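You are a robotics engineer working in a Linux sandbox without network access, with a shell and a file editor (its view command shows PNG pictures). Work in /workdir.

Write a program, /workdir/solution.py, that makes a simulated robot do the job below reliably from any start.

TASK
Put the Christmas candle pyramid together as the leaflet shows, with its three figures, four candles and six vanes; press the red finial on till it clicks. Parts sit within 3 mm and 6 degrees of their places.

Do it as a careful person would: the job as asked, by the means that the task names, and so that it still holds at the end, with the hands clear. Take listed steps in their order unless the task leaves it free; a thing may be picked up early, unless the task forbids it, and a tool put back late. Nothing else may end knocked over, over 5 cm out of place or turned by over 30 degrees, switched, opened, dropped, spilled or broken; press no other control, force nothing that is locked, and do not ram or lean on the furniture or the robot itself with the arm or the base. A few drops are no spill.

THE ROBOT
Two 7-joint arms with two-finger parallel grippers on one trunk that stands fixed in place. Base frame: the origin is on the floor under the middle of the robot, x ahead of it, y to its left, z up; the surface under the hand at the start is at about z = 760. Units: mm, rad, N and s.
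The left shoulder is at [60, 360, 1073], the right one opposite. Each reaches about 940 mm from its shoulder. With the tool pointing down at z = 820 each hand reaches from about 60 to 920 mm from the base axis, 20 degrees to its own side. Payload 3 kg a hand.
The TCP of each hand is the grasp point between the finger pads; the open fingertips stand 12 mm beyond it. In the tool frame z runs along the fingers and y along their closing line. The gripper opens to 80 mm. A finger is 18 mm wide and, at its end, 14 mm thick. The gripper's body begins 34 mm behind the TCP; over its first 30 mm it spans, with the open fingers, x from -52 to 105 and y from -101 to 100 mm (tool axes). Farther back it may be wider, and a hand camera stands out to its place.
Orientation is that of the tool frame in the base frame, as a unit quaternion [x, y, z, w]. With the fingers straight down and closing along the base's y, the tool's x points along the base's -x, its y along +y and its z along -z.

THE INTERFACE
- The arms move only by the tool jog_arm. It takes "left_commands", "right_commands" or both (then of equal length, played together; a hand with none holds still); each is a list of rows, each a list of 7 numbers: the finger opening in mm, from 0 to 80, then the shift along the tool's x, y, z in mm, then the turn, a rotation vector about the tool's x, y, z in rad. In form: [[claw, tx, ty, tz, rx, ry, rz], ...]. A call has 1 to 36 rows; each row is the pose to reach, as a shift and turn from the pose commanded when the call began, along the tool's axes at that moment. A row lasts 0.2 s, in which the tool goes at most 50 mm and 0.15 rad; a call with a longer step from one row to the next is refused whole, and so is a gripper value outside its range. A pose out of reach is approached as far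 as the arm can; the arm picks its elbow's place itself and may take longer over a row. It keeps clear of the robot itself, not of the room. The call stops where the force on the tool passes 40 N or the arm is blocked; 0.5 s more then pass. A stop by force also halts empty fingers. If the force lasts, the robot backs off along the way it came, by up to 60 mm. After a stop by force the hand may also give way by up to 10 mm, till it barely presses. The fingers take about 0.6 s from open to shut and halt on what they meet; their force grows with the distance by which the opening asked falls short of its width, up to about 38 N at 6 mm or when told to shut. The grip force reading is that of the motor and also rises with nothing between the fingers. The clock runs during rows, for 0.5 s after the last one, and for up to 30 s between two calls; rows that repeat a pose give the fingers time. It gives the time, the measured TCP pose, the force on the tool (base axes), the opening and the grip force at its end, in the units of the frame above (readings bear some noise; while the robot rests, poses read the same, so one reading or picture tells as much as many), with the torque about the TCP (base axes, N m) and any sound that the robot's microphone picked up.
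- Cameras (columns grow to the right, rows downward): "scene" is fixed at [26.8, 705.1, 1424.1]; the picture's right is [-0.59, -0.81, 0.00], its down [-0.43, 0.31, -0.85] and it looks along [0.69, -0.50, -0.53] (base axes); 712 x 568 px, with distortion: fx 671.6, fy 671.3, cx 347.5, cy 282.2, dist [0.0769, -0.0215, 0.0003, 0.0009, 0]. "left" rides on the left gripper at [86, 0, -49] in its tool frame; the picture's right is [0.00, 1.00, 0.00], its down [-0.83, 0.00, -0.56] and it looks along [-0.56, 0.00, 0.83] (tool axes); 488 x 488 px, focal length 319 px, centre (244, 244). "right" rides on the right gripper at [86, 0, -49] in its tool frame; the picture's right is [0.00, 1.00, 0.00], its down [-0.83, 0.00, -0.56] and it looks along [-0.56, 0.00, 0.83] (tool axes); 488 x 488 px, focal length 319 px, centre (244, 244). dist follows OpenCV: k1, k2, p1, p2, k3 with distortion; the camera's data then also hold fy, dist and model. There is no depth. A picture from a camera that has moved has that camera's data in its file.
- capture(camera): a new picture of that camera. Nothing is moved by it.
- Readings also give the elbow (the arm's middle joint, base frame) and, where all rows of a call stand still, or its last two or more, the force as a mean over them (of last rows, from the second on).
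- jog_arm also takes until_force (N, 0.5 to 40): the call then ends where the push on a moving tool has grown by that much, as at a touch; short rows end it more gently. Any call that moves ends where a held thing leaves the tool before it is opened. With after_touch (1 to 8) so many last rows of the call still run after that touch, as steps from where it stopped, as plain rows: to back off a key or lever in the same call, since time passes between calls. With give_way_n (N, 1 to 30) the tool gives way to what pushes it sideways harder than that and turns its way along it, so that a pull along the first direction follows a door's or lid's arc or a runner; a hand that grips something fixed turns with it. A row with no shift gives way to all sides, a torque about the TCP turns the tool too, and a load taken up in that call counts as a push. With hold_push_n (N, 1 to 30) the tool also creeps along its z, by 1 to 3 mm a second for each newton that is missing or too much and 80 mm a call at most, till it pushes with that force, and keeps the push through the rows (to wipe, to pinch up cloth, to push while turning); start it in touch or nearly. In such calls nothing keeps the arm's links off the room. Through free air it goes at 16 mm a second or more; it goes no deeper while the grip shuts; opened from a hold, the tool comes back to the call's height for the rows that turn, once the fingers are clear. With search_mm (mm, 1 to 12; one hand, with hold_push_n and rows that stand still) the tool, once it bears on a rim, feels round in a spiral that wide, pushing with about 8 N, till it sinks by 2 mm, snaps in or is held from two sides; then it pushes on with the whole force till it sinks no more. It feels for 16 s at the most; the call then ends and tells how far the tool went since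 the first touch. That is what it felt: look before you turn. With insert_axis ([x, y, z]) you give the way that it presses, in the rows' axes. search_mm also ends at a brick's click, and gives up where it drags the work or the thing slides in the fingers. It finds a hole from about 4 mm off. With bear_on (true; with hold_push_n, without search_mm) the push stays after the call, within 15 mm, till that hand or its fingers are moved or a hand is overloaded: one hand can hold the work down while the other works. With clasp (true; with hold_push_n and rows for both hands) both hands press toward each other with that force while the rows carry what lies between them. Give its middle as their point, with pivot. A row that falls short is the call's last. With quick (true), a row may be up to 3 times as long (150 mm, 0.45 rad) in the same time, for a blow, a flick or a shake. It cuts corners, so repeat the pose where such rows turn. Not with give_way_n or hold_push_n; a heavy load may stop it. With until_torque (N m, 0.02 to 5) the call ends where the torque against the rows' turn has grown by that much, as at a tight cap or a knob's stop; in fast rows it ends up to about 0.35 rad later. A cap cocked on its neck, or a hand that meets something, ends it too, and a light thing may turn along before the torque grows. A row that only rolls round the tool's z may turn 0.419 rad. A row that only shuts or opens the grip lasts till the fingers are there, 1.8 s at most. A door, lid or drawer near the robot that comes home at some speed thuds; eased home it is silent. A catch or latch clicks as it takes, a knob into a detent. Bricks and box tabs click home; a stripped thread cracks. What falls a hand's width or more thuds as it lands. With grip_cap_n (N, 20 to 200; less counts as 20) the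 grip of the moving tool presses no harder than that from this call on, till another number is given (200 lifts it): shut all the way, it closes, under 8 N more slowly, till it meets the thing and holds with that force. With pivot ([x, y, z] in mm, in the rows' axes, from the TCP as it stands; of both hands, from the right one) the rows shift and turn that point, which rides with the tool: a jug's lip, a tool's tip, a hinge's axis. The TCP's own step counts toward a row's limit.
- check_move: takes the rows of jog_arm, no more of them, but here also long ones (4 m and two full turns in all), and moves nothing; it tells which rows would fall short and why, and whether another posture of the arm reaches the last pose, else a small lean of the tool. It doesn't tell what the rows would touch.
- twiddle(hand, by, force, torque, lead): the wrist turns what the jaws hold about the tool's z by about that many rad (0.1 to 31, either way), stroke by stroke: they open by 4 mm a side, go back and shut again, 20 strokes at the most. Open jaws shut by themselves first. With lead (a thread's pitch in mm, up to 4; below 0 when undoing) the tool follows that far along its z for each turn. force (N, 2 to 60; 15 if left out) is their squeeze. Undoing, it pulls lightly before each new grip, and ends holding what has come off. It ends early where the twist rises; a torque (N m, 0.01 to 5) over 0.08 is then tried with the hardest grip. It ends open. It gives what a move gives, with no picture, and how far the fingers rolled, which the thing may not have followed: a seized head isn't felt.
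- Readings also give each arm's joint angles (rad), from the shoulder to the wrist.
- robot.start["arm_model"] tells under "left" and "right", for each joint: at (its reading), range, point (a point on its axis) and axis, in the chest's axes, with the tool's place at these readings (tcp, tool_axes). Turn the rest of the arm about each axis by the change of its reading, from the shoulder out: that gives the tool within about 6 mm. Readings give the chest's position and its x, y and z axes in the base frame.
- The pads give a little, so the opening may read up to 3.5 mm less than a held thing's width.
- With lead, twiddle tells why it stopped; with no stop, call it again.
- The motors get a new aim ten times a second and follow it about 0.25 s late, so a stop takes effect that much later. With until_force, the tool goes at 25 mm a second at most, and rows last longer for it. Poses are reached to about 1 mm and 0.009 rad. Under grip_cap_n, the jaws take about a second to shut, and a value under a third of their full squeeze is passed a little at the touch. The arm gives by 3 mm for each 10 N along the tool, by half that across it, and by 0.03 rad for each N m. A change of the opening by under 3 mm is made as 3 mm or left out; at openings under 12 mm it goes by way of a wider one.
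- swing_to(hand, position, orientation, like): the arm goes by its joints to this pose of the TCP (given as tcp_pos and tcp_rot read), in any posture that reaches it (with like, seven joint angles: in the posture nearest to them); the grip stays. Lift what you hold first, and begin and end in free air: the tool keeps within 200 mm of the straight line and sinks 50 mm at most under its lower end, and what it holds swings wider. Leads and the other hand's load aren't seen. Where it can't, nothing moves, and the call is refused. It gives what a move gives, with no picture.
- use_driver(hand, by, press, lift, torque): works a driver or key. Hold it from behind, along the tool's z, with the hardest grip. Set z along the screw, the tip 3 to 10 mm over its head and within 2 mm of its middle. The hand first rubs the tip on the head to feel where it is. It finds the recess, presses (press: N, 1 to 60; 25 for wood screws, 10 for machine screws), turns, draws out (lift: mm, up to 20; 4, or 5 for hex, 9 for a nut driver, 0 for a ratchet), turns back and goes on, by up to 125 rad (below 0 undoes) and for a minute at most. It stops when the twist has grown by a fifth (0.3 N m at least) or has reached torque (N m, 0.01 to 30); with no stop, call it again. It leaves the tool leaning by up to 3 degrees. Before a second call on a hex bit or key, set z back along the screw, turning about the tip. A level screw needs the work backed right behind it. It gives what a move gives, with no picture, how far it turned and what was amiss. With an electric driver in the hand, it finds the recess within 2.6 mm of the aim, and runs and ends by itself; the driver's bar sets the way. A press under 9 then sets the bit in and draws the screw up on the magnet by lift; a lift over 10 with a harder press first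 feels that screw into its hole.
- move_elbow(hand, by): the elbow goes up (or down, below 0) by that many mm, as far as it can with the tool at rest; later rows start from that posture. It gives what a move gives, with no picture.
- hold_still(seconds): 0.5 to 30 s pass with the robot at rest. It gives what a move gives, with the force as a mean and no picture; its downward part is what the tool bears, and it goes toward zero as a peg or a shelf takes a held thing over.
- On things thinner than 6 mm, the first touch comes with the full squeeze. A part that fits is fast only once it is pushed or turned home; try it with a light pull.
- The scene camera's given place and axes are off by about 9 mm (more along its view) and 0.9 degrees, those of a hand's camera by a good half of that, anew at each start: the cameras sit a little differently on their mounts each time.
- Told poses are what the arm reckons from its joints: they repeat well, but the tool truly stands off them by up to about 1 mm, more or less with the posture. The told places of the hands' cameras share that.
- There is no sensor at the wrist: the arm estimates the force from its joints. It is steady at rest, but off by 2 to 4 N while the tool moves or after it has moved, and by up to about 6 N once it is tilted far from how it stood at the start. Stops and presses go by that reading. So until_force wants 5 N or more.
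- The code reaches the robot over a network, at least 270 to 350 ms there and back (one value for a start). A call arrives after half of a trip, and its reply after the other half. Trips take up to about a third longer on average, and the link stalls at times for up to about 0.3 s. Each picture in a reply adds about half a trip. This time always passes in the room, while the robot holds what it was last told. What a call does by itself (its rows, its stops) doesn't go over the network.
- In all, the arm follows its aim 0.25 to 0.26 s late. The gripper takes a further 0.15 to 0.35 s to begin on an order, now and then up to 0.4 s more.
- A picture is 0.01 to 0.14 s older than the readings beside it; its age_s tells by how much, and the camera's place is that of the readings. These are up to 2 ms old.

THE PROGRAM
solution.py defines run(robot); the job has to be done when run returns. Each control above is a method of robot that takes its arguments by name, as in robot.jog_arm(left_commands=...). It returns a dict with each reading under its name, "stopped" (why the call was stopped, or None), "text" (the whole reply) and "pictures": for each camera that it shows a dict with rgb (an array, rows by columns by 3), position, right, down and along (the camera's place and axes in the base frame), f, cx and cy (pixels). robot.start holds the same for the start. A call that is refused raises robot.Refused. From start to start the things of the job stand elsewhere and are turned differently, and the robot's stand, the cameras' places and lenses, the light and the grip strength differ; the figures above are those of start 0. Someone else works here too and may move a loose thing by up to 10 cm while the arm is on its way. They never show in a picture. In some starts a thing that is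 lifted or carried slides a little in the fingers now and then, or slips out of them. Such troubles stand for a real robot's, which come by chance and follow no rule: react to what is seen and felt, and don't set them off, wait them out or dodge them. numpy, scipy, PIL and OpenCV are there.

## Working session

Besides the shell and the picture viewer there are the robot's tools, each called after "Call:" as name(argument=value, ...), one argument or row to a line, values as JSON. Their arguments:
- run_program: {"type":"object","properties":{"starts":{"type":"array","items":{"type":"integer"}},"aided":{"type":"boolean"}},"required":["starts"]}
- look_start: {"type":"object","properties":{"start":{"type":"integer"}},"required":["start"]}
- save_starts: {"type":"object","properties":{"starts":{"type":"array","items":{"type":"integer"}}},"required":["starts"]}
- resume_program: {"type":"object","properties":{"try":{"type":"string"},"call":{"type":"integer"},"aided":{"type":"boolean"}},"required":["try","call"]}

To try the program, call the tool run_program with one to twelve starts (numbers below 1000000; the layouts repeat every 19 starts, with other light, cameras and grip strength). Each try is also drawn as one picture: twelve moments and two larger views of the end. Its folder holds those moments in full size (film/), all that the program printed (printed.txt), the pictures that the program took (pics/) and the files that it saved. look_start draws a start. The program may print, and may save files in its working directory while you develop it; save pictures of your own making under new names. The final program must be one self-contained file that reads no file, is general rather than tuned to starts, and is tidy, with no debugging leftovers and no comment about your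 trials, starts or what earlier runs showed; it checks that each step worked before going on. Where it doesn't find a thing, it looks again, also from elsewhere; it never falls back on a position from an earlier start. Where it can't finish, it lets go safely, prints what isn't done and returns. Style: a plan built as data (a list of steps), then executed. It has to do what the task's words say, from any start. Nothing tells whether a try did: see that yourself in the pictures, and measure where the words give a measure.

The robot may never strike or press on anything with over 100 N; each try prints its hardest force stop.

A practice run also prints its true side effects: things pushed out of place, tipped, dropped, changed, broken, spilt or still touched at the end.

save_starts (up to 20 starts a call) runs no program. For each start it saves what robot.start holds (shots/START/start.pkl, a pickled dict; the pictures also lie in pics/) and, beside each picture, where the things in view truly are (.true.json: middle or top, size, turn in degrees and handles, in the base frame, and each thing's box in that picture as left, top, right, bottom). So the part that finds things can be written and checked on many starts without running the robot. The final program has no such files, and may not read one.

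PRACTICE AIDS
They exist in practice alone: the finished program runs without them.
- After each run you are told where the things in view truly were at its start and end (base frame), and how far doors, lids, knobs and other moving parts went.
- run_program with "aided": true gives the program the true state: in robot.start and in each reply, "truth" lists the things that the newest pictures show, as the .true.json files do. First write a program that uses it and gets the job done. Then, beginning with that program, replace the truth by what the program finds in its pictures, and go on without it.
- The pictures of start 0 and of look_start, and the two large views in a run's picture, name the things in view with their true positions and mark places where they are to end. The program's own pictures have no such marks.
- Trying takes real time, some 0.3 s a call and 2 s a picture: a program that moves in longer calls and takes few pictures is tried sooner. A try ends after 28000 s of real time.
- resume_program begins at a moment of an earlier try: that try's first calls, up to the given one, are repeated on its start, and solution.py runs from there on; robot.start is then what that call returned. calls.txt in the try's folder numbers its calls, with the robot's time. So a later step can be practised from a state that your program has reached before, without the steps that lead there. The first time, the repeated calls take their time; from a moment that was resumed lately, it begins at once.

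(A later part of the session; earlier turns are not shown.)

```bash
cd /workdir && cat src/i_work.py src/j_job.py src/z_dev.py
```

```text
# ---------------------------------------------------------------- picking up, handing over and putting in

IN_HAND = (1.5, 0.3, 1.5, 1.5, 3, 1.5)
SEATED = (0.5, 0.5, 0.5, 0.5, 0.5, 3)
SEEN = 0.5


def agreement(pictures, thing):
    """The share of a thing's edges that the pictures bear out; inner edges that don't show count for little."""
    found, sought = 0.0, 10.0
    for picture, shape, chain in sightings_of(pictures, [thing]):
        _, pixels, normals = visible_edges(picture, shape, chain)
        if len(pixels):
            offset, clear = edge_offsets(picture, pixels, normals, 1.5)
            matched = clear * np.exp(-(offset / 1.1) ** 2)
            inner = picture.sample([pixels + 4 * normals, pixels - 4 * normals], outline_mask(picture, [(shape, chain)])).all(0)
            found, sought = found + matched.sum(), sought + np.where(inner, 0.3 + 0.7 * matched, 1).sum()
    return found / sought


def sightings_of(pictures, things):
    return [(picture, shape, chain) for picture in pictures for shape, chain in picture.covers
            if any(chain[-1] is thing.rest for thing in things)]


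def refit(pictures, things, arms=(), loosely=1.0):
    """Corrects the poses of the things, and of the arms, by the pictures; tells how well the first one agrees."""
    free = [thing.play.trust(np.multiply(thing.slack, loosely if thing is things[0] else 1)) for thing in things]
    free += [arm.chain[0].trust((0.6, 0.1)) for arm in arms]
    fit(sightings_of(pictures, things), (3, 2, 1.5, 1.5) if loosely == 1 else (10, 8, 6, 4, 3, 2, 1.5, 1.5))
    for guess in free:
        guess.trust(None)
    return agreement(pictures, things[0])


def track(pictures, things, arms=(), nudges=()):
    """Refits the first of the things, which may have moved a little, e.g. by one of the nudges; else it is lost."""
    guesses = [thing.play for thing in things] + [arm.chain[0] for arm in arms]
    before, results = [guess.pose for guess in guesses], []
    for loosely, nudge in [(1, np.eye(4)), (3, np.eye(4))] + [(2, nudge) for nudge in nudges]:
        for guess, pose in zip(guesses, [before[0] @ nudge] + before[1:]):
            guess.pose = pose
        share = refit(pictures, things, arms, loosely) - 0.01 * min(len(results), 3)
        results.append((share, [guess.pose for guess in guesses]))
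        if len(results) == 2 and max(results[0][0], share) > 0.7:
            break
    share, poses = max(results, key=lambda result: result[0])
    for guess, pose in zip(guesses, poses if share > SEEN else before):
        guess.pose = pose
    if share <= SEEN:
        raise Lost(things[0])


SLIDES = [shift(x, 0, z) @ turn('y', angle) for x, z, angle in (
    (6, 0, 0), (-6, 0, 0), (0, 0, 12), (0, 0, -12), (0, 6, 0), (0, -6, 0), (0, 12, 0), (0, 0, 25), (0, 0, -25))]


def make_room(bench, hold):
    """Parks the other arm if it is in the way of a hold."""
    other = bench.other(hold.arm)
    if not Space(hold.bodies()).lets_pass(other.side, other.joints, other.width, bench.load(other)):
        bench.park(other)


def close_in(bench, hold, offset, helpers=()):
    """Brings the open hand from the gate round the thing, steering by pictures, and shuts it."""
    arm, thing = hold.arm, hold.thing
    if arm.opening > hold.opening + 8:
        bench.clear_off(arm)
        arm.go(opening=hold.opening)
    bench.travel(arm, *hold.gate)
    pictures, away = [bench.look(helper) for helper in helpers], unit(hold.gate[0][:3, 3] - hold.tool[:3, 3])
    for back in (22, 0):
        pictures.append(bench.look(arm))
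        track(pictures, [thing], [arm] if helpers else [])
        tool = thing.pose @ offset
        if distance(tool, hold.tool) > 7 or angle_between(tool, hold.tool) > 10:
            arm.line((hold.gate[0], 10))
            raise Trouble(f'the {thing.kind.name} lies otherwise than planned for')
        arm.line((shift(*back * away) @ tool, 9 if back else 5), opening=hold.opening, **{} if back else {'until_force': 12})
    arm.go(opening=0.0)
    if not -4.5 < arm.width - hold.grip.width < 3.0:
        width = arm.width
        let_go(hold)
        raise Trouble(f'the fingers shut to {width:.0f} mm on the {thing.kind.name}')
    arm.held = thing
    thing.put(arm, arm.pose @ inv(hold.grip.settled), arm.pose, IN_HAND)


def check_hold(bench, arm):
    track([bench.look(arm)], [arm.held], nudges=SLIDES)


def pick(bench, hold):
    arm = hold.arm
    make_room(bench, hold)
    close_in(bench, hold, inv(hold.thing.pose) @ hold.tool)
    arm.line((shift(*hold.above[:3, 3] - hold.tool[:3, 3]) @ arm.pose, 4), (hold.outlet[0], 12))
    check_hold(bench, arm)


def let_go(hold):
    """Opens the hand and draws it back to the gate."""
    arm, away = hold.arm, hold.gate[0][:3, 3] - hold.tool[:3, 3]
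    arm.held = None
    arm.line((shift(*12 * unit(away)) @ arm.pose, 5), (shift(*away) @ arm.pose, 12), opening=hold.opening)


def hand_over(bench, give, take):
    offset = inv(give.pose) @ take.tool
    make_room(bench, give)
    bench.travel(give.arm, give.tool, give.joints)
    close_in(bench, take, offset, [give.arm])
    let_go(give)
    check_hold(bench, take.arm)


def misfit(thing, seat):
    """How far a thing is from a seat, in mm and degrees, and the spin of it that fits best."""
    spin = min(thing.kind.spins, key=lambda spin: angle_between(thing.pose, seat @ spin))
    off = inv(seat @ spin) @ thing.pose
    angle = tilt_of(off) if thing.kind.round else angle_between(off, np.eye(4))
    return np.linalg.norm(off[:3, 3]), angle, spin


def place(bench, hold, step, host):
    """Lines the held thing up over its seat while the other camera watches, lowers it in and lets go."""
    arm, thing, watcher = hold.arm, hold.thing, bench.other(hold.arm)
    goal = inv(host.pose) @ hold.pose
    seat = min(step.seats, key=lambda seat: np.linalg.norm(apply(seat, thing.shape.middle) - apply(goal, thing.shape.middle)))
    mouth = apply(host.pose @ seat, (0, 0, step.mouth))
    beside = [other for other in bench.things if other is not host and other.parent and other.parent not in bench.arms
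              and (other.kind in step.guides or other.shape.gap(apply(inv(other.pose), [mouth]))[0] < 15)]

    def pose_at(height, guide=None):
        pose = host.pose @ shift(0, 0, height) @ goal
        if guide:
            axis = bench.all_of(guide)[0].pose
            pose[:3, 3] = apply(axis, (0, 0, (pose[2, 3] - axis[2, 3]) / axis[2, 2]))
        return pose

    def tool_at(height, guide=None):
        return pose_at(height, guide) @ inv(thing.pose) @ arm.pose

    def measure():
        track([bench.look(arm), bench.look(watcher)], [thing, host] + beside, bench.arms, SLIDES)

    def line_up(height, guide, lead):
        for _ in range(5):
            arm.line(*lead, (shift(1, 1, 4) @ tool_at(height, guide), 9), (tool_at(height + 1.5, guide), 2),
                     (tool_at(height, guide), 2), **{'until_force': 10} if lead else {})
            measure()
            arm.lag, lead = arm.aim @ inv(arm.told), []
            entry = apply(inv(goal) @ seat, (0, 0, step.mouth - step.depth - HOVER))
            off = apply(thing.pose, entry) - apply(pose_at(height, guide), entry)
            if np.linalg.norm(off[:2]) < step.within and abs(off[2]) < 1 and misfit(thing, host.pose @ seat)[1] < 0.8:
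                return

    make_room(bench, hold)
    bench.travel(arm, *hold.outlet)
    skin = apply(shift(0, 0, step.depth + HOVER) @ hold.pose, thing.shape.skin(12))
    points = np.vstack([square_round(mouth, 8), square_round(mouth, 4), skin[np.linspace(0, len(skin) - 1, 8).astype(int)]])
    bench.watch(watcher, points, 150, [hold.tool @ CAMERA], hold.bodies(), [thing, host], 30)
    measure()
    for guide, height in step.guides.items():
        line_up(height + HOVER, guide, [(tool_at(step.rise, guide), 9)])
        arm.go((tool_at(height - 6, guide), 1.5), until_force=7)
    line_up(step.depth + HOVER, None, [])
    arm.go((tool_at(max(step.depth - 3, 0)), 1.5), (tool_at(min(step.depth, 3) / 2), 4), (tool_at(-1.0), 1.2), until_force=7)
    measure()
    gap, angle, spin = misfit(thing, host.pose @ seat)
    if gap > step.short:
        arm.line((tool_at(step.rise + 3), 4), (hold.outlet[0], 12))
        raise Trouble(f'the {thing.kind.name} stopped {gap:.1f} mm short')
    thing.put(host, thing.pose @ inv(spin), host.pose @ seat, SEATED)
    let_go(hold)
    measure()
    gap, angle, _ = misfit(thing, host.pose @ seat)
    if gap > step.short or angle > 4.5:
        thing.put(None, thing.pose)
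        raise Trouble(f'the {thing.kind.name} sits {gap:.1f} mm and {angle:.0f} degrees off')


def put_down(bench, hold):
    """Lays the held thing on the table."""
    arm, thing = hold.arm, hold.thing
    make_room(bench, hold)
    bench.travel(arm, *hold.outlet)
    check_hold(bench, arm)
    tool = hold.pose @ inv(thing.pose) @ arm.pose
    arm.line((shift(0, 0, HOVER + 2) @ tool, 8))
    arm.go((shift(0, 0, -1) @ tool, 1.2), until_force=6)
    thing.put(None, thing.pose)
    let_go(hold)
    track([bench.look(arm)], [thing])


def turn_by(bench, host, degrees):
    """Turns the turntable or the hub about the spindle, by a thing that sits in it."""
    hold, arc = choose_crank(bench, host, degrees)
    arm, rider = hold.arm, hold.thing
    seated = (host, rider.play, rider.rest, rider.slack)
    make_room(bench, hold)
    make_room(bench, arc[-1])
    close_in(bench, hold, inv(rider.pose) @ hold.tool)
    rider.parent, rider.play, rider.rest, rider.slack = seated
    arm.held, start, tool = None, host.pose, arm.pose
    arm.go(*[(start @ turn('z', angle) @ inv(start) @ tool, 6) for angle in np.linspace(0, degrees, len(arc))[1:]],
           until_force=12)
    host.put(host.parent, start @ turn('z', yaw_of(arm.pose @ inv(tool))), start, host.slack)
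    let_go(arc[-1])
    track([bench.look(arm)], [host] + [thing for thing in bench.things if thing.parent is host], [arm])


# ---------------------------------------------------------------- the job

class Put:
    """A part of some kind goes straight down into a free one of the seats of its host, so deep.

    It has to be lined up within so many mm; mouth is the height over the seat at which it is watched.
    It may stop so many mm short. Before that it may have to pass over guides, each at some height, from as high as rise."""

    def __init__(self, kind, host, seats, depth, within, mouth=None, short=2.3, guides=None, rise=None):
        self.kind, self.host, self.seats, self.depth, self.within, self.short = kind, host, seats, depth, within, short
        self.mouth, self.guides, self.rise = mouth or depth + 3, guides or {}, rise or depth + HOVER
        self.name = f'put a {kind.name} on the {host.name}'

    def free_seats(self, bench):
        """The seats that are still empty, in the base frame."""
        host = bench.all_of(self.host)[0]
        taken = [thing.middle for thing in bench.things if thing.parent is host and thing.kind.grips]
        seats = [host.pose @ seat for seat in self.seats]
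        return [seat for seat in seats if all(np.linalg.norm(apply(seat, self.kind.shape.middle) - middle) > 19
                                              for middle in taken)]

    def turn_host(self, bench, things):
        """Turns the hub if that brings a free seat to where it can be reached; tells whether it did."""
        host = bench.all_of(self.host)[0]
        for degrees in (60, -60, 120, -120, 180) if any(thing.parent is host for thing in bench.all_of(VANE)) else ():
            with supposing(host, host.parent, host.pose @ turn('z', degrees)):
                way = choose(bench, things, self.free_seats(bench), self.rise)
            if way:
                turn_by(bench, host, np.clip(degrees, -60, 60))
                return True
        return False

    def advance(self, bench):
        """Does the next thing toward this step; tells whether that was the last."""
        host, seats = bench.all_of(self.host)[0], self.free_seats(bench)
        held = [arm.held for arm in bench.arms if arm.held]
        things = held or [thing for thing in bench.all_of(self.kind) if not thing.parent]
        way = choose(bench, things, seats, self.rise)
        if held and way and not way[2]:
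            place(bench, way[3], self, host)
            return True
        if held:
            way = way or choose_detour(bench, held[0], seats, self.rise) or choose_relay(bench, held[0], seats, self.rise)
            if not way:
                raise Trouble(f'there is no way to {self.name}')
            hand_over(bench, *way[2]) if way[2] else put_down(bench, way[3])
        elif way or not self.turn_host(bench, things):
            hold = way[1] if way else choose_any(bench, things)
            if not hold:
                raise Trouble(f'no {self.kind.name} can be picked up')
            pick(bench, hold)
        return False


class Turn:
    """The turntable or the hub is turned to stand as the leaflet shows it."""

    def __init__(self, kind):
        self.kind, self.name = kind, f'turn the {kind.name} as drawn'

    def advance(self, bench):
        host, base = bench.all_of(self.kind)[0], bench.all_of(BASE)[0]
        degrees = min((yaw_of(inv(host.pose @ spin) @ base.pose) for spin in self.kind.spins), key=abs)
        if abs(degrees) > 3:
            turn_by(bench, host, np.clip(degrees, -60, 60))
        return abs(degrees) <= 3


FIGURE_SEATS = [recess @ shift(0, 0, -6) @ turn('z', 90) for recess in RECESSES]
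PLAN = [
    Put(TURNTABLE, BASE, [shift(0, 0, 22) @ turn('z', 120)], depth=0, within=0.5),
    Put(SPINDLE, BASE, [shift(0, 0, 6)], depth=46, within=0.9),
    *[Put(SPRUCE, TURNTABLE, [seat], depth=6, within=0.3) for seat in FIGURE_SEATS[1:]],
    Turn(TURNTABLE),
    Put(BEAR, TURNTABLE, FIGURE_SEATS[:1], depth=6, within=0.3),
    *[Put(PILLAR, BASE, [seat @ shift(0, 0, -11)], depth=11, within=0.6) for seat in PILLAR_HOLES],
    Put(BEAM, BASE, [shift(0, 0, 148)], depth=11, within=0.3, guides={SPINDLE: 30}, rise=70),
    *[Put(CANDLE, BASE, [CUPS[k]], depth=14, within=0.6) for k in (0, 3, 2, 1)],
    Put(HUB, SPINDLE, [shift(0, 0, 172)], depth=36, within=0.45),
    *[Put(VANE, HUB, SLOTS, depth=14.7, within=0.15, mouth=3)] * 6,
    Put(FINIAL, SPINDLE, [shift(0, 0, 202)], depth=6, within=0.35),
    Turn(HUB),
    Turn(TURNTABLE),
]


def find_again(bench, thing):
    """Searches for a thing round the place where it was last seen."""
    middle = thing.middle
    if thing.parent in bench.arms:
        thing.parent.held = None
        thing.parent.go(opening=40.0)
    thing.put(None, thing.pose)
    pictures = look_closer(bench, np.r_[middle[:2], TABLE + 20], 100, 280, 3)
    bench.things.remove(thing)
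    for picture in pictures:
        picture.covers = [cover for cover in picture.covers if cover[1][-1] is not thing.rest]
    seek(bench, pictures, thing.kind, 1, middle[:2] - 140, middle[:2] + 140)


def carry_out(bench, step):
    troubles = 0
    while True:
        try:
            if step.advance(bench):
                return
        except Trouble as trouble:
            print(f'{step.name}: {trouble}')
            troubles += 1
            if troubles > 4:
                raise
            if isinstance(trouble, Lost):
                find_again(bench, trouble.thing)


# ================================================================ development only
import io, os, pickle, time
np.set_printoptions(precision=2, suppress=True, linewidth=170)
KINDS = {k.name: k for k in list(globals().values()) if isinstance(k, Kind)}
NAMED = {n: globals()[n] for n in ('TABLE_TOP', 'BEYOND', 'UNSEEN', 'PAD', 'FINGER', 'PALM', 'FITTINGS')}


class Proxy:
    def __init__(self, robot, calls=0):
        self.__dict__.update(robot_=robot, calls=calls, start=robot.start, Refused=robot.Refused, last=robot.start)

    def __getattr__(self, name):
        def call(**kw):
            self.calls += 1
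            reply = getattr(self.robot_, name)(**kw)
            if 'time' in reply: self.last = reply
            return reply
        return call


class Saver(pickle.Pickler):
    def persistent_id(self, o):
        if isinstance(o, Kind): return ('kind', o.name)
        if isinstance(o, Proxy) or type(o).__name__ == 'Fake': return ('robot', 0)
        if isinstance(o, Shape):
            for n, s in NAMED.items():
                if s is o: return ('named', n)
            for k in KINDS.values():
                if k.shape is o: return ('shape', k.name)


class Loader(pickle.Unpickler):
    def persistent_load(self, p):
        return {'kind': lambda: KINDS[p[1]], 'robot': lambda: self.robot, 'named': lambda: NAMED[p[1]],
                'shape': lambda: KINDS[p[1]].shape._prepare()}[p[0]]()

    def find_class(self, module, name):
        return globals()[name] if name in globals() and isinstance(globals()[name], type) and 'numpy' not in module else super().find_class(module, name)


def save(obj, name):
    import sys, types
    mod = sys.modules.setdefault(__name__, types.ModuleType(__name__))
    for n, v in list(globals().items()):
        if isinstance(v, type) and getattr(v, '__module__', None) == __name__: setattr(mod, n, v)
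    with open(name, 'wb') as f: Saver(f).dump(obj)


def restore(name, robot=None):
    with open(name, 'rb') as f:
        loader = Loader(f); loader.robot = robot
        return loader.load()


def pp(T): return '%s yaw %.1f tilt %.1f' % (T[:3, 3], yaw_of(T), tilt_of(T))


def overlay(p, items, size=488, full=True, pad=14):
    pts = [visible_edges(p, s, c, 900)[1] for s, c in items]
    P = np.vstack(pts + [np.zeros((0, 2))])
    if full or not len(pts[0]): lo = np.zeros(2); w = p.size.max()
    else: Q = pts[0]; w = max((Q.max(0) - Q.min(0)).max() + 2 * pad, 150); lo = (Q.max(0) + Q.min(0)) / 2 - w / 2
    s = size / w
    im = cv2.warpAffine(np.ascontiguousarray(p.rgb.astype('u1')[..., ::-1]), np.array([[s, 0, -lo[0] * s], [0, s, -lo[1] * s]]), (size, size), flags=cv2.INTER_CUBIC)
    im = (255 * (im / 255.) ** 0.8).astype('u1')
    for q in (P - lo) * s: cv2.circle(im, tuple(int(round(v * 8)) for v in q), 6 if s > 2 else 2, (0, 255, 0), -1, cv2.LINE_AA, 3)
    return im


def sheet(ims, cols, name):
    ims = ims + [ims[0] * 0] * (-len(ims) % cols)
    cv2.imwrite(name, np.vstack([np.hstack(ims[i:i + cols]) for i in range(0, len(ims), cols)]))



import json, traceback
G = globals()
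LOG = dict(shots=[], quiet=False, taken=[])


def desc(h):
    if isinstance(h, InHand): return 'inhand'
    z = h.tool[:3, 2]; g = inv(h.pose) @ h.tool
    return '%s[w%.0f o%.0f at %s lean %.0f az %.0f]' % (h.arm.side[0], h.grip.width, h.opening, np.round(g[:3, 3]).astype(int), np.degrees(np.arccos(np.clip(-z[2],-1,1))), np.degrees(np.arctan2(-z[1], -z[0])) % 360)


def vec(T): return np.array2string(to_vector(T) * [1, 1, 1, 57.3, 57.3, 57.3], precision=2, suppress_small=True, separator=' ')


def instrument(robot, log):
    def say(*a): print('%4d %5.0fs' % (robot.calls, robot.last['time']), *a, file=log, flush=True)
    G['say'] = say
    def wrap(owner, name, after):
        get, put = (G.get, G.__setitem__) if owner is None else (lambda n: getattr(owner, n), lambda n, v: setattr(owner, n, v))
        f = get(name)
        if f is None: return
        def g(*a, **k):
            try: r = f(*a, **k)
            except Trouble as e: after(e, *a, **k); raise
            after(r, *a, **k); return r
        put(name, g)
    def on_call(r, arm, control, **k):
        if isinstance(r, Trouble): return say('  REFUSED', r)
        if control == 'capture': return
        rows = k.get(arm.side + '_commands', [])
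        extra = [l for l in r['text'].splitlines() if any(w in l.lower() for w in ('sound', 'heard', 'click', 'thud', 'sank', 'touch'))]
        say('   ', arm.side[0], control, len(rows) or '', {a: b for a, b in k.items() if 'commands' not in a and a not in ('hand', 'position', 'like', 'orientation')} or '', 'tcp', np.array(r[arm.side + '_tcp_pos']), 'F', np.array(r[arm.side + '_force']), 'w', r[arm.side + '_grip_width'], 'STOP ' + str(r['stopped']) if r['stopped'] else '', *extra)
    wrap(Arm, 'call', on_call)
    def on_refit(r, *a, **k): LOG['shares'].append(r)
    LOG['shares'] = []
    wrap(None, 'refit', on_refit)
    def on_track(r, pictures, things, *a, **k):
        t = things[0]; arm = t.parent if isinstance(t.parent, Arm) else None
        say('  track', t.kind.name, 'LOST' if r else '', np.round(np.max(LOG['shares'], 0), 2), 'n%d' % len(LOG['shares']), 'in hand ' + vec(t.play.pose) if arm else pp(t.pose), *(['on host', vec(inv(things[1].pose) @ t.pose)] if len(things) > 1 else []))
        LOG['shares'] = []
        for p in pictures[-2:]:
            im = overlay(p, [(s, c) for th in things for s, c in p.covers if c[-1] is th.rest], 390, False, 40)
            cv2.putText(im, '%d %s' % (robot.calls, t.kind.name), (4, 16), 0, 0.55, (0, 255, 255), 2); LOG['shots'].append(im)
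    wrap(None, 'track', on_track)
    def on_choose(r, bench, things, *a, **k):
        if not r: return say('choose NONE', [pp(t.pose) for t in things])
        cost, src, passing, put = r
        say('choose', src.thing.kind.name, 'cost %.1f' % cost, pp(src.thing.pose), desc(src), '=> ' + desc(passing[1]) if passing else '', '->', desc(put))
    wrap(None, 'choose', on_choose)
    wrap(Bench, 'look', lambda r, *a: LOG['taken'].append(r))
    def on_seek(r, bench, pictures, kind, *a, **k):
        say('seek', kind.name, r if isinstance(r, Trouble) else [('%.2f' % t.score, np.round(t.middle).astype(int).tolist(), round(tilt_of(t.pose))) for t in r])
    wrap(None, 'seek', on_seek)


def run(robot):
    cfg = json.load(open('/workdir/dev.json'))
    robot = Proxy(robot); first = 0; t = time.time(); log = open('log.txt', 'w')
    instrument(robot, log)
    if cfg.get('from'):
        bench, robot.calls, first = restore('/workdir/runs/' + cfg['from'], robot)
        if 'time' not in robot.last: robot.last = {'time': 0}
    else:
        bench = Bench(robot)
    def checkpoint(k):
        save((bench, robot.calls, k), 'ck%02d.pkl' % k); say('CHECKPOINT', k, 'call', robot.calls, 'real %.0f' % (time.time() - t))
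    def flush(name):
        if LOG['shots']: sheet(LOG['shots'][:40], 5 if len(LOG['shots']) < 21 else 6, name)
        LOG['shots'] = []
    k = -1
    try:
        if not cfg.get('from'):
            try: survey(bench)
            finally:
                taken = LOG['taken']
                sheet([overlay(p, [(t.shape, t.chain) for t in bench.things], 330) for p in taken[4:]], 6, 'survey.png')
                if cfg.get('keep'):
                    for p in taken: p.rgb = p.rgb.astype('f2')
                    save((bench, taken), 'survey.pkl')
            checkpoint(0)
        if cfg.get('exec'): exec(open('/workdir/' + cfg['exec']).read(), dict(G, bench=bench, robot=robot))
        for k in range(first, min(len(PLAN), cfg.get('until', 99))):
            LOG['taken'] = []
            if k not in cfg.get('skip', []): carry_out(bench, PLAN[k])
            flush('step%02d.png' % k); checkpoint(k + 1)
        if cfg.get('until', 99) >= len(PLAN) and 'finish' in G: finish(bench)
        print('ALL STEPS DONE')
    except Exception as e:
        print('FAILED at step', k, repr(e) if isinstance(e, Trouble) else traceback.format_exc()[-1500:])
    finally:
        flush('last.png')
        if cfg.get('keep') and k >= 0: save((bench, LOG['taken'][-30:]), 'last.pkl')
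        print('calls', robot.calls, 'sim', robot.last['time'], 'real %.0f' % (time.time() - t), 'cpu %.0f' % time.process_time())
```

```bash
cd /workdir && cat ed.py p2.py p3.py devlib.py f4.py; ls runs tmp | head -120; tail -60 runs/020_start23/log.txt
```

```text
def sub(p,a,b):
    s=open('src/'+p).read(); assert s.count(a)==1,(p,a,s.count(a)); open('src/'+p,'w').write(s.replace(a,b))
def between(p,a,b,new):
    s=open('src/'+p).read(); i=s.index(a); j=s.index(b,i) if b else len(s); open('src/'+p,'w').write(s[:i]+new+s[j:])
"""Runs PLAN offline on a detected world with ideal actions."""
from devlib import *
import solution as S
out=[]
def hold_(h): h.arm.chain=[Guess(h.tool@inv(h.arm.bias.pose)),h.arm.bias]; h.arm.width=h.grip.width-1; h.arm.held=h.thing; h.thing.put(h.arm,h.arm.pose@inv(h.grip.settled))
def pick(bench,h): out.append('(%d,%d t%d) '%(*h.thing.middle[:2],tilt_of(h.thing.pose))+desc(h)+(' ROUGH skew %d'%angle_between(h.grip.pose,h.grip.settled) if not h.grip.clamp else '')); hold_(h)
def hand_over(bench,g,t): out.append('=> '+desc(t)); g.arm.held=None; hold_(t)
def put_down(bench,h): out.append('DOWN (%d,%d t%d)'%(*h.pose[:2,3],tilt_of(h.pose))); h.arm.held=None; h.thing.put(None,h.pose)
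def place(bench,h,step,host):
    d=h.pose[:3,3]-bench.things[0].middle; z=h.tool[:3,2]
    out.append('-> az%d lean %d/%d o%d'%(np.degrees(np.arctan2(d[1],d[0]))%360,np.degrees(np.arccos(np.clip(-z[2],-1,1))),np.degrees(np.arctan2(-z[1],-z[0]))%360,h.opening-h.grip.width)); h.arm.held=None
    seat=min(step.seats,key=lambda s:np.linalg.norm(apply(host.pose@s,h.thing.shape.middle)-apply(h.pose,h.thing.shape.middle))); h.thing.put(host,host.pose@seat)
def turn_by(bench,host,deg):
    h,arc=choose_crank(bench,host,deg); out.append('CRANK %d '%deg+desc(h)); host.put(host.parent,host.pose@turn('z',deg))
for f in (pick,hand_over,put_down,place,turn_by): setattr(S,f.__name__,f)
def simulate(bench,only=(),short=False):
    for step in PLAN:
        t=time.time(); out.clear()
        try:
            if only and step.kind.name not in only: raise Trouble('skip')
            for _ in range(9):
                if step.advance(bench): break
            else: raise Trouble('LOOP')
        except Trouble as e:
            out.append('FAIL '+str(e))
            if isinstance(step,Put):
                th=([a.held for a in bench.arms if a.held]+[x for x in bench.all_of(step.kind) if not x.parent])[0]; out.append(pp(th.pose))
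                th.put(bench.all_of(step.host)[0],step.free_seats(bench)[-1])
                for a in bench.arms: a.held=None
        line=' '.join(out)
        if out and 'skip' not in line and not (short and len(out)==2 and 'FAIL' not in line): print('%-9s %2.0fs'%(step.kind.name,time.time()-t),line,flush=True)
if __name__=='__main__':
  for s in [a for a in sys.argv[1:] if a[0].isdigit()]:
    bench=restore(f'tmp/bench{s}.pkl' if s.isdigit() else f'runs/{s}/ck00.pkl'); bench=bench[0] if type(bench) is tuple else bench
    for t in bench.things: t.put(None,grounded(t.kind,min((t.pose@l for l in t.kind.likenesses),key=lambda p:angle_between(p,FACING))))
    print('start',s,'by',round(bench.things[0].middle[1])); simulate(bench,[a for a in sys.argv[1:] if a[0].isalpha()],'-s' in sys.argv)
from p2 import *
def upto(s,k):
    bench=restore(f'tmp/bench{s}.pkl'); bench=bench[0] if type(bench) is tuple else bench
    for t in bench.things: t.put(None,grounded(t.kind,t.pose))
    for step in PLAN[:k]:
        if isinstance(step,Put):
            th=[x for x in bench.all_of(step.kind) if not x.parent][0]; th.put(bench.all_of(step.host)[0],step.free_seats(bench)[-1])
    return bench
def listing(H,n=12,limit=20):
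    out=[]
    for g in range(len(H.grips)):
        while H.costs[g].min()<limit:
            h=H.best(g)
            if h: out.append((H.costs[g].min(),desc(h),'camera up %.1f'%h.tool[2,0])); break
    for o in sorted(out)[:n]: print('   %.1f %s %s'%o)
    print('  ',len(out),'of',len(H.grips))
if __name__=='__main__':
    s,k=sys.argv[1],int(sys.argv[2]); bench=upto(s,k); step=PLAN[k]
    things=[x for x in bench.all_of(step.kind) if not x.parent]
    seats=step.free_seats(bench); print(seats[0][:3,3])
    for arm in bench.arms:
        H=Holds(bench.bodies(),arm,things[0],seats,step.kind.grips,step.depth+HOVER); print('place',arm.side,np.isfinite(H.costs).sum()); listing(H)
    for th in things[:1]:
      for arm in bench.arms:
        H=Holds(bench.bodies([th]),arm,th,[th.pose],step.kind.grips); print('pick',arm.side,pp(th.pose),np.isfinite(H.costs).sum()); listing(H,30)
from solution import *
import json,glob,sys
def survey_of(run):
    bench,taken=restore(f'runs/{run}/survey.pkl')
    for p in taken: p.rgb=p.rgb.astype('f4')
    return bench,taken
def truth(s):
    d={}
    for f in glob.glob(f'shots/{s%19}/pics/*.true.json'):
        for t in json.load(open(f))['things']: d[(t['name'],tuple(t['centre']))]=t
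    return list(d.values())
def wire(shape):
    E=[]
    for s in shape.solids:
        h=ConvexHull(s)
        for i,nb in enumerate(h.neighbors):
            for j in nb:
                if j>i and h.equations[i,:3]@h.equations[j,:3]<.9999:
                    a,b=[v for v in h.simplices[i] if v in h.simplices[j]]; E.append(np.r_[s[a],s[b],h.equations[i,:3],h.equations[j,:3],0])
    return Shape(E)
from devlib import *
import solution
NAMES={'turntable':'pyramid turntable','spindle':'pyramid spindle','bear':'little bear','spruce':'little spruce','pillar':'turned pillar','beam':'cross beam','candle':'pyramid candle','hub':'rotor hub','vane':'rotor vane'}
def prepare(run):
    bench,taken=survey_of(run); base=bench.things[0]; P=taken[4:28]
    if run.endswith('23'):
        base.put(None,grounded(BASE,base.pose))
    for p in P: p.covers=[]
    for arm in bench.arms:
        Q=[p for p in taken if p.chain[2] is arm.mount]; V=Q[3:7] if arm.side=='left' else Q[2:6]
        for p in V: p.chain[0].pose=p.chain[0].prior
        c=arm.cast.copy()
        for _ in range(2 if arm.mount.pose[0,3]>91 or run.endswith('23') else 1): arm.cast=c.copy(); calibrate_on_base(arm,base,V,(1,1,.05,.01,.01,.5))
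        for p in Q: p.cast=arm.cast
    for p in P: p.covers=[(base.shape,base.chain)]
    return bench,P
if __name__=='__main__':
  only=[a for a in sys.argv[1:] if not a.isdigit()]
  for s in [int(a) for a in sys.argv[1:] if a.isdigit()]:
    run=glob.glob(f'runs/01[23]_start{s}')[0][5:]; bench,P=prepare(run); y=bench.things[0].middle[1]; T=truth(s); line=['%d: '%s]
    solution.look_closer=lambda *a:line.append('CLOSER ') or []; solution.sweep=lambda *a:line.append('SWEEP ')
    for kit,low,high in (([(LEAFLET,1)],(850,y-300),(1200,y+300)),(RIGHT_KIT,(NEAR,y-600),(FAR,y+150)),(LEFT_KIT,(NEAR,y-100),(FAR,y+600))):
        for kind,count in kit:
            if only and kind.name not in only: continue
            t=time.time()
            try: sure=seek(bench,P,kind,count,low,high)
            except Trouble as e: sure=[]; line.append(str(e))
            C=np.array([x['centre'] for x in T if x['name']==NAMES.get(kind.name)])
            def e(t): return '%.2f'%t.score+('/%.0f'%min(99,np.linalg.norm(C-t.middle,axis=1).min()) if len(C) and kind is not VANE else '')
            line.append('%s(%.0fs) %s; '%(kind.name,time.time()-t,' '.join(map(e,sure))))
    print(''.join(line),flush=True)
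    if not only: bench.fixed=[TABLE_TOP,BEYOND]; save(bench,f'tmp/bench{s}.pkl')
    sheet([overlay(p,[(t.shape,t.chain) for t in bench.things],330) for p in P],6,f'tmp/s{s}.png')
runs:
002_start1
003_start0
004_start0
005_start0
006_start0
007_start0
008_start0
009_start11
009_start13
009_start15
009_start2
009_start5
009_start6
010_start0
011_start13
012_start23
013_start20
013_start22
013_start25
013_start27
013_start34
013_start37
014_start13
015_start23
016_start23
017_start23
018_start23
019_start23
020_start23

tmp:
a.png
b.png
ba0.pkl
bench20.pkl
bench22.pkl
bench23.pkl
bench25.pkl
bench27.pkl
bench34.pkl
bench37.pkl
col.pkl
k.py
m0.pkl
m9.pkl
o1.txt
o2.txt
s20.png
s22.png
s23.png
s25.png
s27.png
s34.png
s37.png
sc0.png
sc1.png
sc2.png
 424   749s     l jog_arm 11  tcp [704.6  86.5 858.4] F [-1.7 -1.5  0.2] w 13.2 
 426   749s   track candle  0.81 n2 in hand [ 0.01  0.04  0.24  0.08 -0.5  -0.47] on host [-65.88 -65.65  36.74   0.07  -0.28  50.01]
 427   753s     l jog_arm 11 {'until_force': 7} tcp [704.6  85.9 842.1] F [-1.1 -0.9  3.9] w 13.2 
 429   753s   track candle  0.78 n2 in hand [ 0.12 -0.    0.29 -0.02 -0.4  -0.41] on host [-66.17 -65.8   20.14   0.14   0.21  49.92]
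 430   758s     l jog_arm 10  tcp [695.   94.4 917.7] F [ 0.5 -0.3 -1. ] w 30.2 
 432   758s   track candle  0.79 n2 [704.4   86.11 779.85] yaw 140.3 tilt 0.1 on host [ -66.44  -65.92   19.83   -0.07    0.18 -129.75]
 432   758s CHECKPOINT 12 call 432 real 327
 432   758s choose candle cost 3.9 [855.3  187.31 769.87] yaw 6.7 tilt 0.9 l[w14 o30 at [ 3  0 59] lean 79 az 137]  -> l[w14 o30 at [ 3  0 59] lean 80 az 95]
 433   762s     l swing_to   tcp [709.  138.1 926.3] F [-2.6 -1.3  0.7] w 30.2 
 434   765s     l swing_to   tcp [791.3 246.7 843.2] F [-2.  -2.5  0.6] w 30.2 
 435   765s   track candle  0.73 n2 [858.77 182.36 771.86] yaw 6.5 tilt 1.0
 436   768s     l jog_arm 9  tcp [838.9 200.7 834. ] F [-2.1 -0.6  0.8] w 30.2 
 437   768s   track candle  0.76 n2 [857.85 183.09 772.45] yaw 5.7 tilt 0.7
 438   771s     l jog_arm 5 {'until_force': 12} tcp [854.2 186.6 830.1] F [-2.4 -0.5  2.3] w 30.2 
 439   772s     l jog_arm 1  tcp [854.2 186.8 830.2] F [-2.3 -0.5  2.5] w 12.7 
 440   776s     l jog_arm 15  tcp [852.3 189.6 958.2] F [-1.  -1.5 -0.4] w 12.7 
 441   776s   track candle  0.72 n2 in hand [-0.1  -0.03 -0.79 -0.02 -0.54 -0.04]
 441   776s choose candle cost 1.7 [854.58 187.97 900.44] yaw 136.4 tilt 1.1 inhand  -> l[w14 o30 at [ 3  0 59] lean 81 az 98]
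 442   779s     l swing_to   tcp [826.9 158.3 936. ] F [-2.  -1.4  1.6] w 12.7 
 443   781s     r swing_to   tcp [801.3 -41.3 960.7] F [-0.1 -1.   1.4] w 29.5 
 445   781s   track candle  0.77 n2 in hand [-0.39 -0.01 -0.58 -0.11 -0.73 -0.06] on host [-135.88   56.94  117.12   -0.8    -0.24 -172.69]
 446   786s     l jog_arm 15  tcp [836.   87.7 856.8] F [-3.2 -1.7  2.6] w 12.7 
 448   786s   track candle  0.77 n2 in hand [-0.18 -0.02 -0.73 -0.16 -0.68 -0.09] on host [ -65.34   65.69   36.88   -0.29   -0.15 -172.46]
 449   789s     l jog_arm 4  tcp [836.   89.1 856.3] F [-1.3  0.4  2.4] w 12.7 
 451   789s   track candle  0.78 n2 in hand [ 0.   -0.02 -0.85 -0.09 -0.65 -0.1 ] on host [ -66.28   65.82   36.49    0.41    0.17 -172.38]
 452   793s     l jog_arm 11 {'until_force': 7} tcp [837.   88.9 840.1] F [-3.4 -1.3  6.5] w 12.7 
 454   793s   track candle  0.68 n11 in hand [-0.46 -0.01 -0.59 -0.13 -1.26 -0.07] on host [ -66.74   66.49   19.69   -1.14   -0.31 -172.49]
 455   800s     l jog_arm 15  tcp [819.4 226.2 862.8] F [-1.  -1.9  2. ] w 29.7 
 457   800s   track candle  0.79 n2 [836.79  86.38 779.83] yaw 46.9 tilt 0.7 on host [-66.78  66.47  19.82   0.85   0.34 136.94]
 457   800s CHECKPOINT 13 call 457 real 395
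 457   800s choose hub cost 1.6 [ 673.14 -170.13  769.82] yaw 28.0 tilt 0.1 r[w20 o36 at [-1  0 31] lean 10 az 268]  -> r[w20 o36 at [-1  0 31] lean 10 az 215]
 458   804s     r swing_to   tcp [747.3 -94.3 969. ] F [ 0.4 -0.8  0.5] w 29.5 
 459   806s     r swing_to   tcp [ 673.2 -179.4  849.5] F [0.7 0.1 0.9] w 29.5 
 460   806s   track hub  0.89 n2 [ 672.55 -170.1   769.7 ] yaw 27.7 tilt 0.2
 461   808s     r jog_arm 5  tcp [ 673.5 -173.7  822.9] F [-0.4 -0.3  0.2] w 35.6 
 462   808s   track hub  0.89 n2 [ 672.62 -170.17  769.81] yaw 27.8 tilt 0.1
 463   811s     r jog_arm 5 {'until_force': 12} tcp [ 673.2 -170.1  801. ] F [ 1.1 -1.5  0.2] w 35.6 
 464   812s     r jog_arm 1  tcp [ 673.3 -170.2  801.1] F [ 1.2 -1.6  0.2] w 18.1 
 465   814s     r jog_arm 3  tcp [ 673.7 -169.9  826.8] F [ 0.6 -1.3 -0.9] w 18.1 
 466   814s   track hub  0.81 n2 in hand [-1.13 -0.1   0.28 -0.3  -0.25 -0.08]
 466   814s choose hub cost 0.9 [ 673.73 -169.5   795.81] yaw 88.1 tilt 0.4 inhand  -> r[w19 o35 at [-2  0 32] lean 10 az 213]
 467   817s     r swing_to   tcp [ 667.1  -45.3 1030. ] F [ 0.9 -0.2 -1.3] w 18.1 
 468   819s     r swing_to   tcp [ 770.4   17.1 1031.4] F [-0.6 -0.7 -0.8] w 18.1 
 469   822s     l swing_to   tcp [782.9 120.4 988.8] F [-1.   0.1  2.3] w 29.7 
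 471   822s   track hub  0.83 n2 in hand [-1.27  0.07  0.36 -0.07 -0.03  0.07] on host [  1.96   1.07 235.34  -0.39   0.13 119.67]
 472   825s     r jog_arm 6  tcp [ 769.    19.  1007.5] F [ 0.5 -0.5  0.4] w 18.1 
 474   825s   track hub  0.81 n2 in hand [-1.25  0.07  0.34 -0.05 -0.04  0.06] on host [  0.04   0.56 211.67  -0.11  -0.26 119.69]
 475   828s     r jog_arm 4  tcp [ 769.4   17.6 1007.6] F [ 0.3 -0.1  0.7] w 18.1 
 477   828s   track hub  0.8 n2 in hand [-1.25  0.08  0.34 -0.05 -0.04  0.08] on host [  0.7    0.26 211.69   0.19   0.31 119.66]
 478   831s     r jog_arm 4  tcp [ 767.8   19.2 1007.2] F [-0.1 -0.4 -0.3] w 18.1 
 480   831s   track hub  0.81 n2 in hand [-1.26  0.07  0.36 -0.07 -0.05  0.05] on host [ -0.37  -0.77 211.35  -0.05  -0.14 119.97]
 481   834s     r jog_arm 4  tcp [ 769.6   18.6 1007.2] F [-0.3  0.   0.4] w 18.1 
 483   834s   track hub  0.8 n2 in hand [-1.26  0.07  0.36 -0.05 -0.03  0.08] on host [  0.55   0.57 211.15  -0.01  -0.15 119.95]
 484   837s     r jog_arm 4  tcp [ 768.8   19.1 1007.5] F [ 0.3 -0.5 -0.9] w 18.1 
 486   837s   track hub  0.8 n2 in hand [-1.25  0.07  0.35 -0.06 -0.05  0.08] on host [ -0.13   0.05 211.53   0.02  -0.17 120.01]
 487   842s     r jog_arm 16 {'until_force': 7} tcp [769.1  19.3 969.2] F [-0.6 -2.1  5.5] w 18.1 
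 489   842s   track hub  0.85 n2 in hand [-1.29  0.06  0.4  -0.03 -0.06  0.1 ] on host [ -0.15  -0.24 172.42   0.04   0.14 119.93]
 490   846s     r jog_arm 7  tcp [ 762.3   15.1 1014.5] F [ 0.9 -0.6 -2.3] w 35.0 
 492   846s   track hub  0.86 n2 [770.37  18.89 938.54] yaw -84.8 tilt 0.1 on host [ -0.27   0.25 172.43   0.02  -0.06  -0.11]
 492   846s CHECKPOINT 14 call 492 real 487
```

View /workdir/start0/pics/000_scene.png

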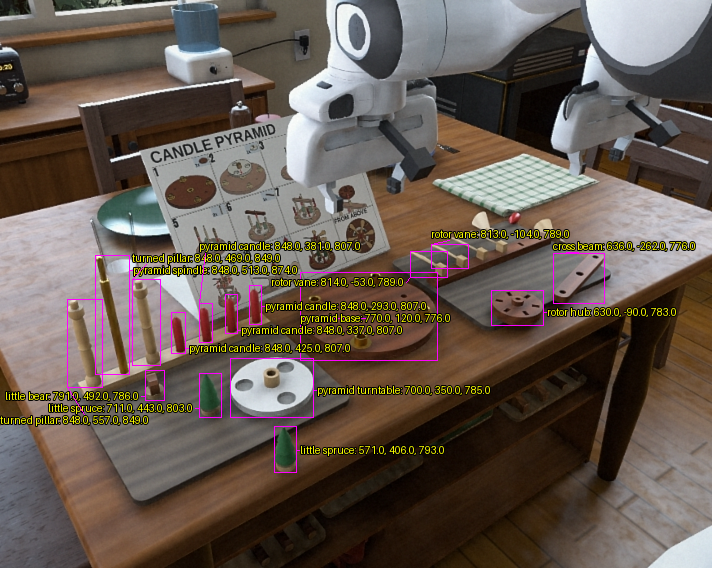

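```bash
cd /workdir && for d in runs/013_*; do echo $d $(stat -c '%w' $d/log.txt 2>/dev/null | cut -c12-19) $(ls -l --time-style=full-iso $d/pics | sed -n '2p;$p' | awk '{print substr($7,1,8)}'); done; ls runs/020_start23 runs/020_start23/film; cat runs/020_start23/calls.txt | tail -5; nproc; free -g; df -h /workdir | tail -1
```

```text
runs/013_start20 00:00:00 00:00:00
runs/013_start22 00:00:00 00:00:00
runs/013_start25 00:00:00 00:00:00
runs/013_start27 00:00:00 00:00:00
runs/013_start34 00:00:00 00:00:00
runs/013_start37 00:00:00 00:00:00
runs/020_start23:
calls.txt
ck09.pkl
ck10.pkl
ck11.pkl
ck12.pkl
ck13.pkl
ck14.pkl
film
film.png
last.pkl
log.txt
pics
printed.txt
solution.py
step08.png
step09.png
step10.png
step11.png
step12.png
step13.png

runs/020_start23/film:
00_335s.png
01_374s.png
02_396s.png
03_440s.png
04_488s.png
05_516s.png
06_572s.png
07_605s.png
08_672s.png
09_749s.png
10_789s.png
11_848s.png
488 842.8 s capture
489 843.4 s capture
490 846.4 s jog_arm
491 846.8 s capture
492 847.3 s capture
2
               total        used        free      shared  buff/cache   available
Mem:               3           0           3           0           0           3
Swap:              0           0           0
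/dev/vda        252G  2.7G   79G   4% /
```

```bash
cd /workdir && grep -h "on host" runs/019_start23/log.txt runs/020_start23/log.txt | cut -c1-170 | head -70; grep -B1 -A1 "jog_arm 4 " runs/020_start23/log.txt | grep jog | head -30
```

```text
 196   359s   track spruce  0.81 n2 in hand [ 0.45 -0.1  -0.06 -0.46 -0.04  0.31] on host [ -32.77 -105.53   87.87   -0.07   -0.33 -130.25]
 199   365s   track spruce  0.85 n2 in hand [ 0.5  -0.12 -0.05 -0.4  -0.16  0.27] on host [   0.04  -40.57   14.4    -0.21   -0.29 -130.19]
 202   368s   track spruce  0.84 n2 in hand [ 0.49 -0.12 -0.05 -0.4  -0.14  0.19] on host [  -0.25  -39.69   14.74   -0.26    0.34 -129.6 ]
 205   370s   track spruce  0.84 n2 in hand [ 0.54 -0.11 -0.1  -0.34 -0.16  0.01] on host [  -0.07  -39.82   14.67    0.41   -0.26 -129.93]
 208   374s   track spruce  0.82 n2 in hand [ 0.43 -0.11  0.01 -0.32 -0.11  0.01] on host [  -0.06  -39.82    5.38   -1.73   -2.77 -129.97]
 211   379s   track spruce  0.8 n2 [730.22  19.62 786.81] yaw -93.9 tilt 0.3 on host [ -0.04 -39.97   5.04  -0.32  -0.11  -3.94]
 221   408s   track turntable  0.94 n2 [770.59  20.01 782.12] yaw -146.7 tilt 0.2 on host [-1.88 39.29 -4.88  0.24  0.13  3.52]
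 231   430s   track turntable  0.9 n2 [770.34  19.49 782.27] yaw 152.1 tilt 0.3 on host [-1.77 38.73 -4.25  0.09 -0.27  3.55]
 245   457s   track bear  0.74 n2 in hand [ 1.23  0.03 -0.45 -1.26  0.48 -1.86] on host [ 58.92  21.43  38.49   0.55  -0.57 121.4 ]
 248   460s   track bear  0.73 n2 in hand [ 1.24 -0.01 -0.45 -1.56  0.49 -2.24] on host [ 34.1   19.62  14.85   0.12  -0.25 120.66]
 251   463s   track bear  0.73 n2 in hand [ 1.13  0.02 -0.34 -1.61  0.4  -2.36] on host [ 34.58  20.    14.35  -0.17   0.27 119.89]
 254   467s   track bear  0.71 n2 in hand [ 1.04  0.07 -0.23 -1.51  0.61 -2.69] on host [ 34.55  19.58   4.97  -0.08  -0.45 120.02]
 257   471s   track bear  0.7 n2 [730.76  18.29 787.  ] yaw -89.9 tilt 0.3 on host [ 34.73  19.7    4.88  -0.04  -0.34 118.18]
 274   502s   track pillar  0.79 n2 in hand [ 0.66  0.08 -0.18 -0.18  0.14 -0.05] on host [79.83 -0.74 90.08 -0.24 -0.32 19.99]
 277   506s   track pillar  0.78 n2 in hand [ 0.59  0.07 -0.12 -0.32  0.15 -0.32] on host [79.23 -0.06 22.06 -0.15 -0.32 20.27]
 280   509s   track pillar  0.78 n2 in hand [ 0.59  0.05 -0.12 -0.44  0.15 -0.68] on host [77.27 -0.26 21.32  0.2   0.31 20.66]
 283   512s   track pillar  0.79 n2 in hand [ 0.54  0.04 -0.09 -0.62  0.19 -1.19] on host [78.48  0.18 20.83  0.04 -0.04 20.31]
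 286   516s   track pillar  0.78 n2 in hand [ 0.69  0.05 -0.22 -0.84  0.05 -1.88] on host [78.09 -0.48  7.09 -0.05 -0.18 20.71]
 289   521s   track pillar  0.8 n2 [769.69 -58.42 767.11] yaw -89.0 tilt 0.1 on host [78.04 -0.46  7.09  0.08 -0.12  1.03]
 304   543s   track pillar  0.79 n2 in hand [ 0.72  0.09 -0.49 -0.21 -0.06 -0.36] on host [-77.3    0.04  67.91  -0.12   0.11  39.95]
 307   546s   track pillar  0.79 n2 in hand [ 0.82  0.07 -0.57 -0.21 -0.06 -0.39] on host [-77.72  -0.12  22.05  -0.11   0.14  39.93]
 310   550s   track pillar  0.78 n2 in hand [ 0.81  0.06 -0.56 -0.26  0.04 -0.54] on host [-77.67  -0.04   6.89  -0.05  -0.2   40.05]
 313   555s   track pillar  0.83 n2 [770.08  97.24 766.93] yaw 90.3 tilt 0.2 on host [ -77.58   -0.04    6.92    0.26    0.02 -179.74]
 329   585s   track beam  0.64 n11 in hand [-1.41 -1.13  0.2  -7.47  0.33  1.43] on host [  -0.71   -0.42  241.49    0.11  -11.07 -179.29]
 332   592s   track beam  0.81 n2 in hand [-0.41 -0.04 -0.14 -0.09  0.6   0.13] on host [  2.36   0.84 181.59  -0.35 -11.47 179.56]
 335   595s   track beam  0.81 n2 in hand [-0.82 -0.02  0.15  0.18  0.45  0.06] on host [  2.01  -0.95 181.51   0.35  -0.54 180.  ]
 339   600s   track beam  0.83 n2 in hand [-0.43  0.01 -0.05  0.08  0.6   0.11] on host [ -0.04   0.11 162.58  -0.34   0.25 179.98]
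 342   604s   track beam  0.83 n2 in hand [-0.27  0.01 -0.17  0.14  0.68  0.1 ] on host [  0.18  -0.3  147.56  -0.26  -0.53 179.97]
 345   608s   track beam  0.79 n2 [770.06  19.12 907.28] yaw -90.2 tilt 0.3 on host [  0.51  -0.3  147.26   0.08  -0.32  -0.15]
 372   660s   track candle  0.81 n2 in hand [ 0.42  0.04  1.68 -0.07 -0.29  0.09] on host [123.89  57.1  106.18   0.17   0.2  -17.57]
 375   664s   track candle  0.77 n2 in hand [ 0.19  0.01  1.9  -0.15 -0.39  0.2 ] on host [ 67.48  65.85  36.21  -0.33  -0.22 -17.7 ]
 378   667s   track candle  0.8 n2 in hand [ 0.2   0.01  1.98 -0.32 -0.41  0.2 ] on host [ 65.77  65.83  36.64   0.11   0.07 -17.89]
 381   672s   track candle  0.73 n2 in hand [ 0.23  0.    1.98 -0.33 -0.71  0.25] on host [ 65.99  66.33  19.94   0.01  -0.09 -17.4 ]
 384   677s   track candle  0.75 n2 [836.7  -46.32 779.94] yaw -47.6 tilt 0.2 on host [65.88 66.41 19.93 -0.16 -0.14 42.44]
 399   706s   track candle  0.78 n2 in hand [-0.61  0.04  0.92 -0.14  0.53 -1.09] on host [ 67.5  -66.46 135.06  -0.25  -0.69  75.48]
 402   711s   track candle  0.78 n2 in hand [-0.46  0.03  0.88 -0.35  0.78 -1.15] on host [ 65.61 -65.86  36.61  -0.14   0.06  75.16]
 405   715s   track candle  0.78 n2 in hand [-0.14  0.03  0.85 -0.42  1.99 -0.95] on host [ 65.88 -67.16  19.72  -0.63   1.16  74.93]
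 408   720s   track candle  0.77 n2 [703.06 -46.18 779.77] yaw -135.5 tilt 0.9 on host [ 65.8  -67.29  19.74  -0.92  -0.08 -45.54]
 423   744s   track candle  0.79 n2 in hand [-0.07  0.04  0.25  0.13 -0.5  -0.46] on host [-65.48 -66.25 108.64   0.07  -0.35  50.04]
 426   749s   track candle  0.81 n2 in hand [ 0.01  0.04  0.24  0.08 -0.5  -0.47] on host [-65.88 -65.65  36.74   0.07  -0.28  50.01]
 429   753s   track candle  0.78 n2 in hand [ 0.12 -0.    0.29 -0.02 -0.4  -0.41] on host [-66.17 -65.8   20.14   0.14   0.21  49.92]
 432   758s   track candle  0.79 n2 [704.4   86.11 779.85] yaw 140.3 tilt 0.1 on host [ -66.44  -65.92   19.83   -0.07    0.18 -129.75]
 445   781s   track candle  0.77 n2 in hand [-0.39 -0.01 -0.58 -0.11 -0.73 -0.06] on host [-135.88   56.94  117.12   -0.8    -0.24 -172.69]
 448   786s   track candle  0.77 n2 in hand [-0.18 -0.02 -0.73 -0.16 -0.68 -0.09] on host [ -65.34   65.69   36.88   -0.29   -0.15 -172.46]
 451   789s   track candle  0.78 n2 in hand [ 0.   -0.02 -0.85 -0.09 -0.65 -0.1 ] on host [ -66.28   65.82   36.49    0.41    0.17 -172.38]
 454   793s   track candle  0.68 n11 in hand [-0.46 -0.01 -0.59 -0.13 -1.26 -0.07] on host [ -66.74   66.49   19.69   -1.14   -0.31 -172.49]
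 457   800s   track candle  0.79 n2 [836.79  86.38 779.83] yaw 46.9 tilt 0.7 on host [-66.78  66.47  19.82   0.85   0.34 136.94]
 471   822s   track hub  0.83 n2 in hand [-1.27  0.07  0.36 -0.07 -0.03  0.07] on host [  1.96   1.07 235.34  -0.39   0.13 119.67]
 474   825s   track hub  0.81 n2 in hand [-1.25  0.07  0.34 -0.05 -0.04  0.06] on host [  0.04   0.56 211.67  -0.11  -0.26 119.69]
 477   828s   track hub  0.8 n2 in hand [-1.25  0.08  0.34 -0.05 -0.04  0.08] on host [  0.7    0.26 211.69   0.19   0.31 119.66]
 480   831s   track hub  0.81 n2 in hand [-1.26  0.07  0.36 -0.07 -0.05  0.05] on host [ -0.37  -0.77 211.35  -0.05  -0.14 119.97]
 483   834s   track hub  0.8 n2 in hand [-1.26  0.07  0.36 -0.05 -0.03  0.08] on host [  0.55   0.57 211.15  -0.01  -0.15 119.95]
 486   837s   track hub  0.8 n2 in hand [-1.25  0.07  0.35 -0.06 -0.05  0.08] on host [ -0.13   0.05 211.53   0.02  -0.17 120.01]
 489   842s   track hub  0.85 n2 in hand [-1.29  0.06  0.4  -0.03 -0.06  0.1 ] on host [ -0.15  -0.24 172.42   0.04   0.14 119.93]
 492   846s   track hub  0.86 n2 [770.37  18.89 938.54] yaw -84.8 tilt 0.1 on host [ -0.27   0.25 172.43   0.02  -0.06  -0.11]
 336   598s     r jog_arm 7 {'until_force': 7} tcp [768.7 -42.2 946. ] F [ 0.7 -0.1  1.9] w 27.2 
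 337   600s     r jog_arm 4  tcp [769.9 -40.  937. ] F [ 0.3 -0.1  0.9] w 27.2 
 360   642s     r jog_arm 4  tcp [627.  142.2 902. ] F [ 0.9 -2.3  2.8] w 30.1 
 376   667s     r jog_arm 4  tcp [833.5 -55.7 861.9] F [ 1.2 -1.6  2.6] w 12.5 
 449   789s     l jog_arm 4  tcp [836.   89.1 856.3] F [-1.3  0.4  2.4] w 12.7 
 475   828s     r jog_arm 4  tcp [ 769.4   17.6 1007.6] F [ 0.3 -0.1  0.7] w 18.1 
 478   831s     r jog_arm 4  tcp [ 767.8   19.2 1007.2] F [-0.1 -0.4 -0.3] w 18.1 
 481   834s     r jog_arm 4  tcp [ 769.6   18.6 1007.2] F [-0.3  0.   0.4] w 18.1 
 484   837s     r jog_arm 4  tcp [ 768.8   19.1 1007.5] F [ 0.3 -0.5 -0.9] w 18.1 
```

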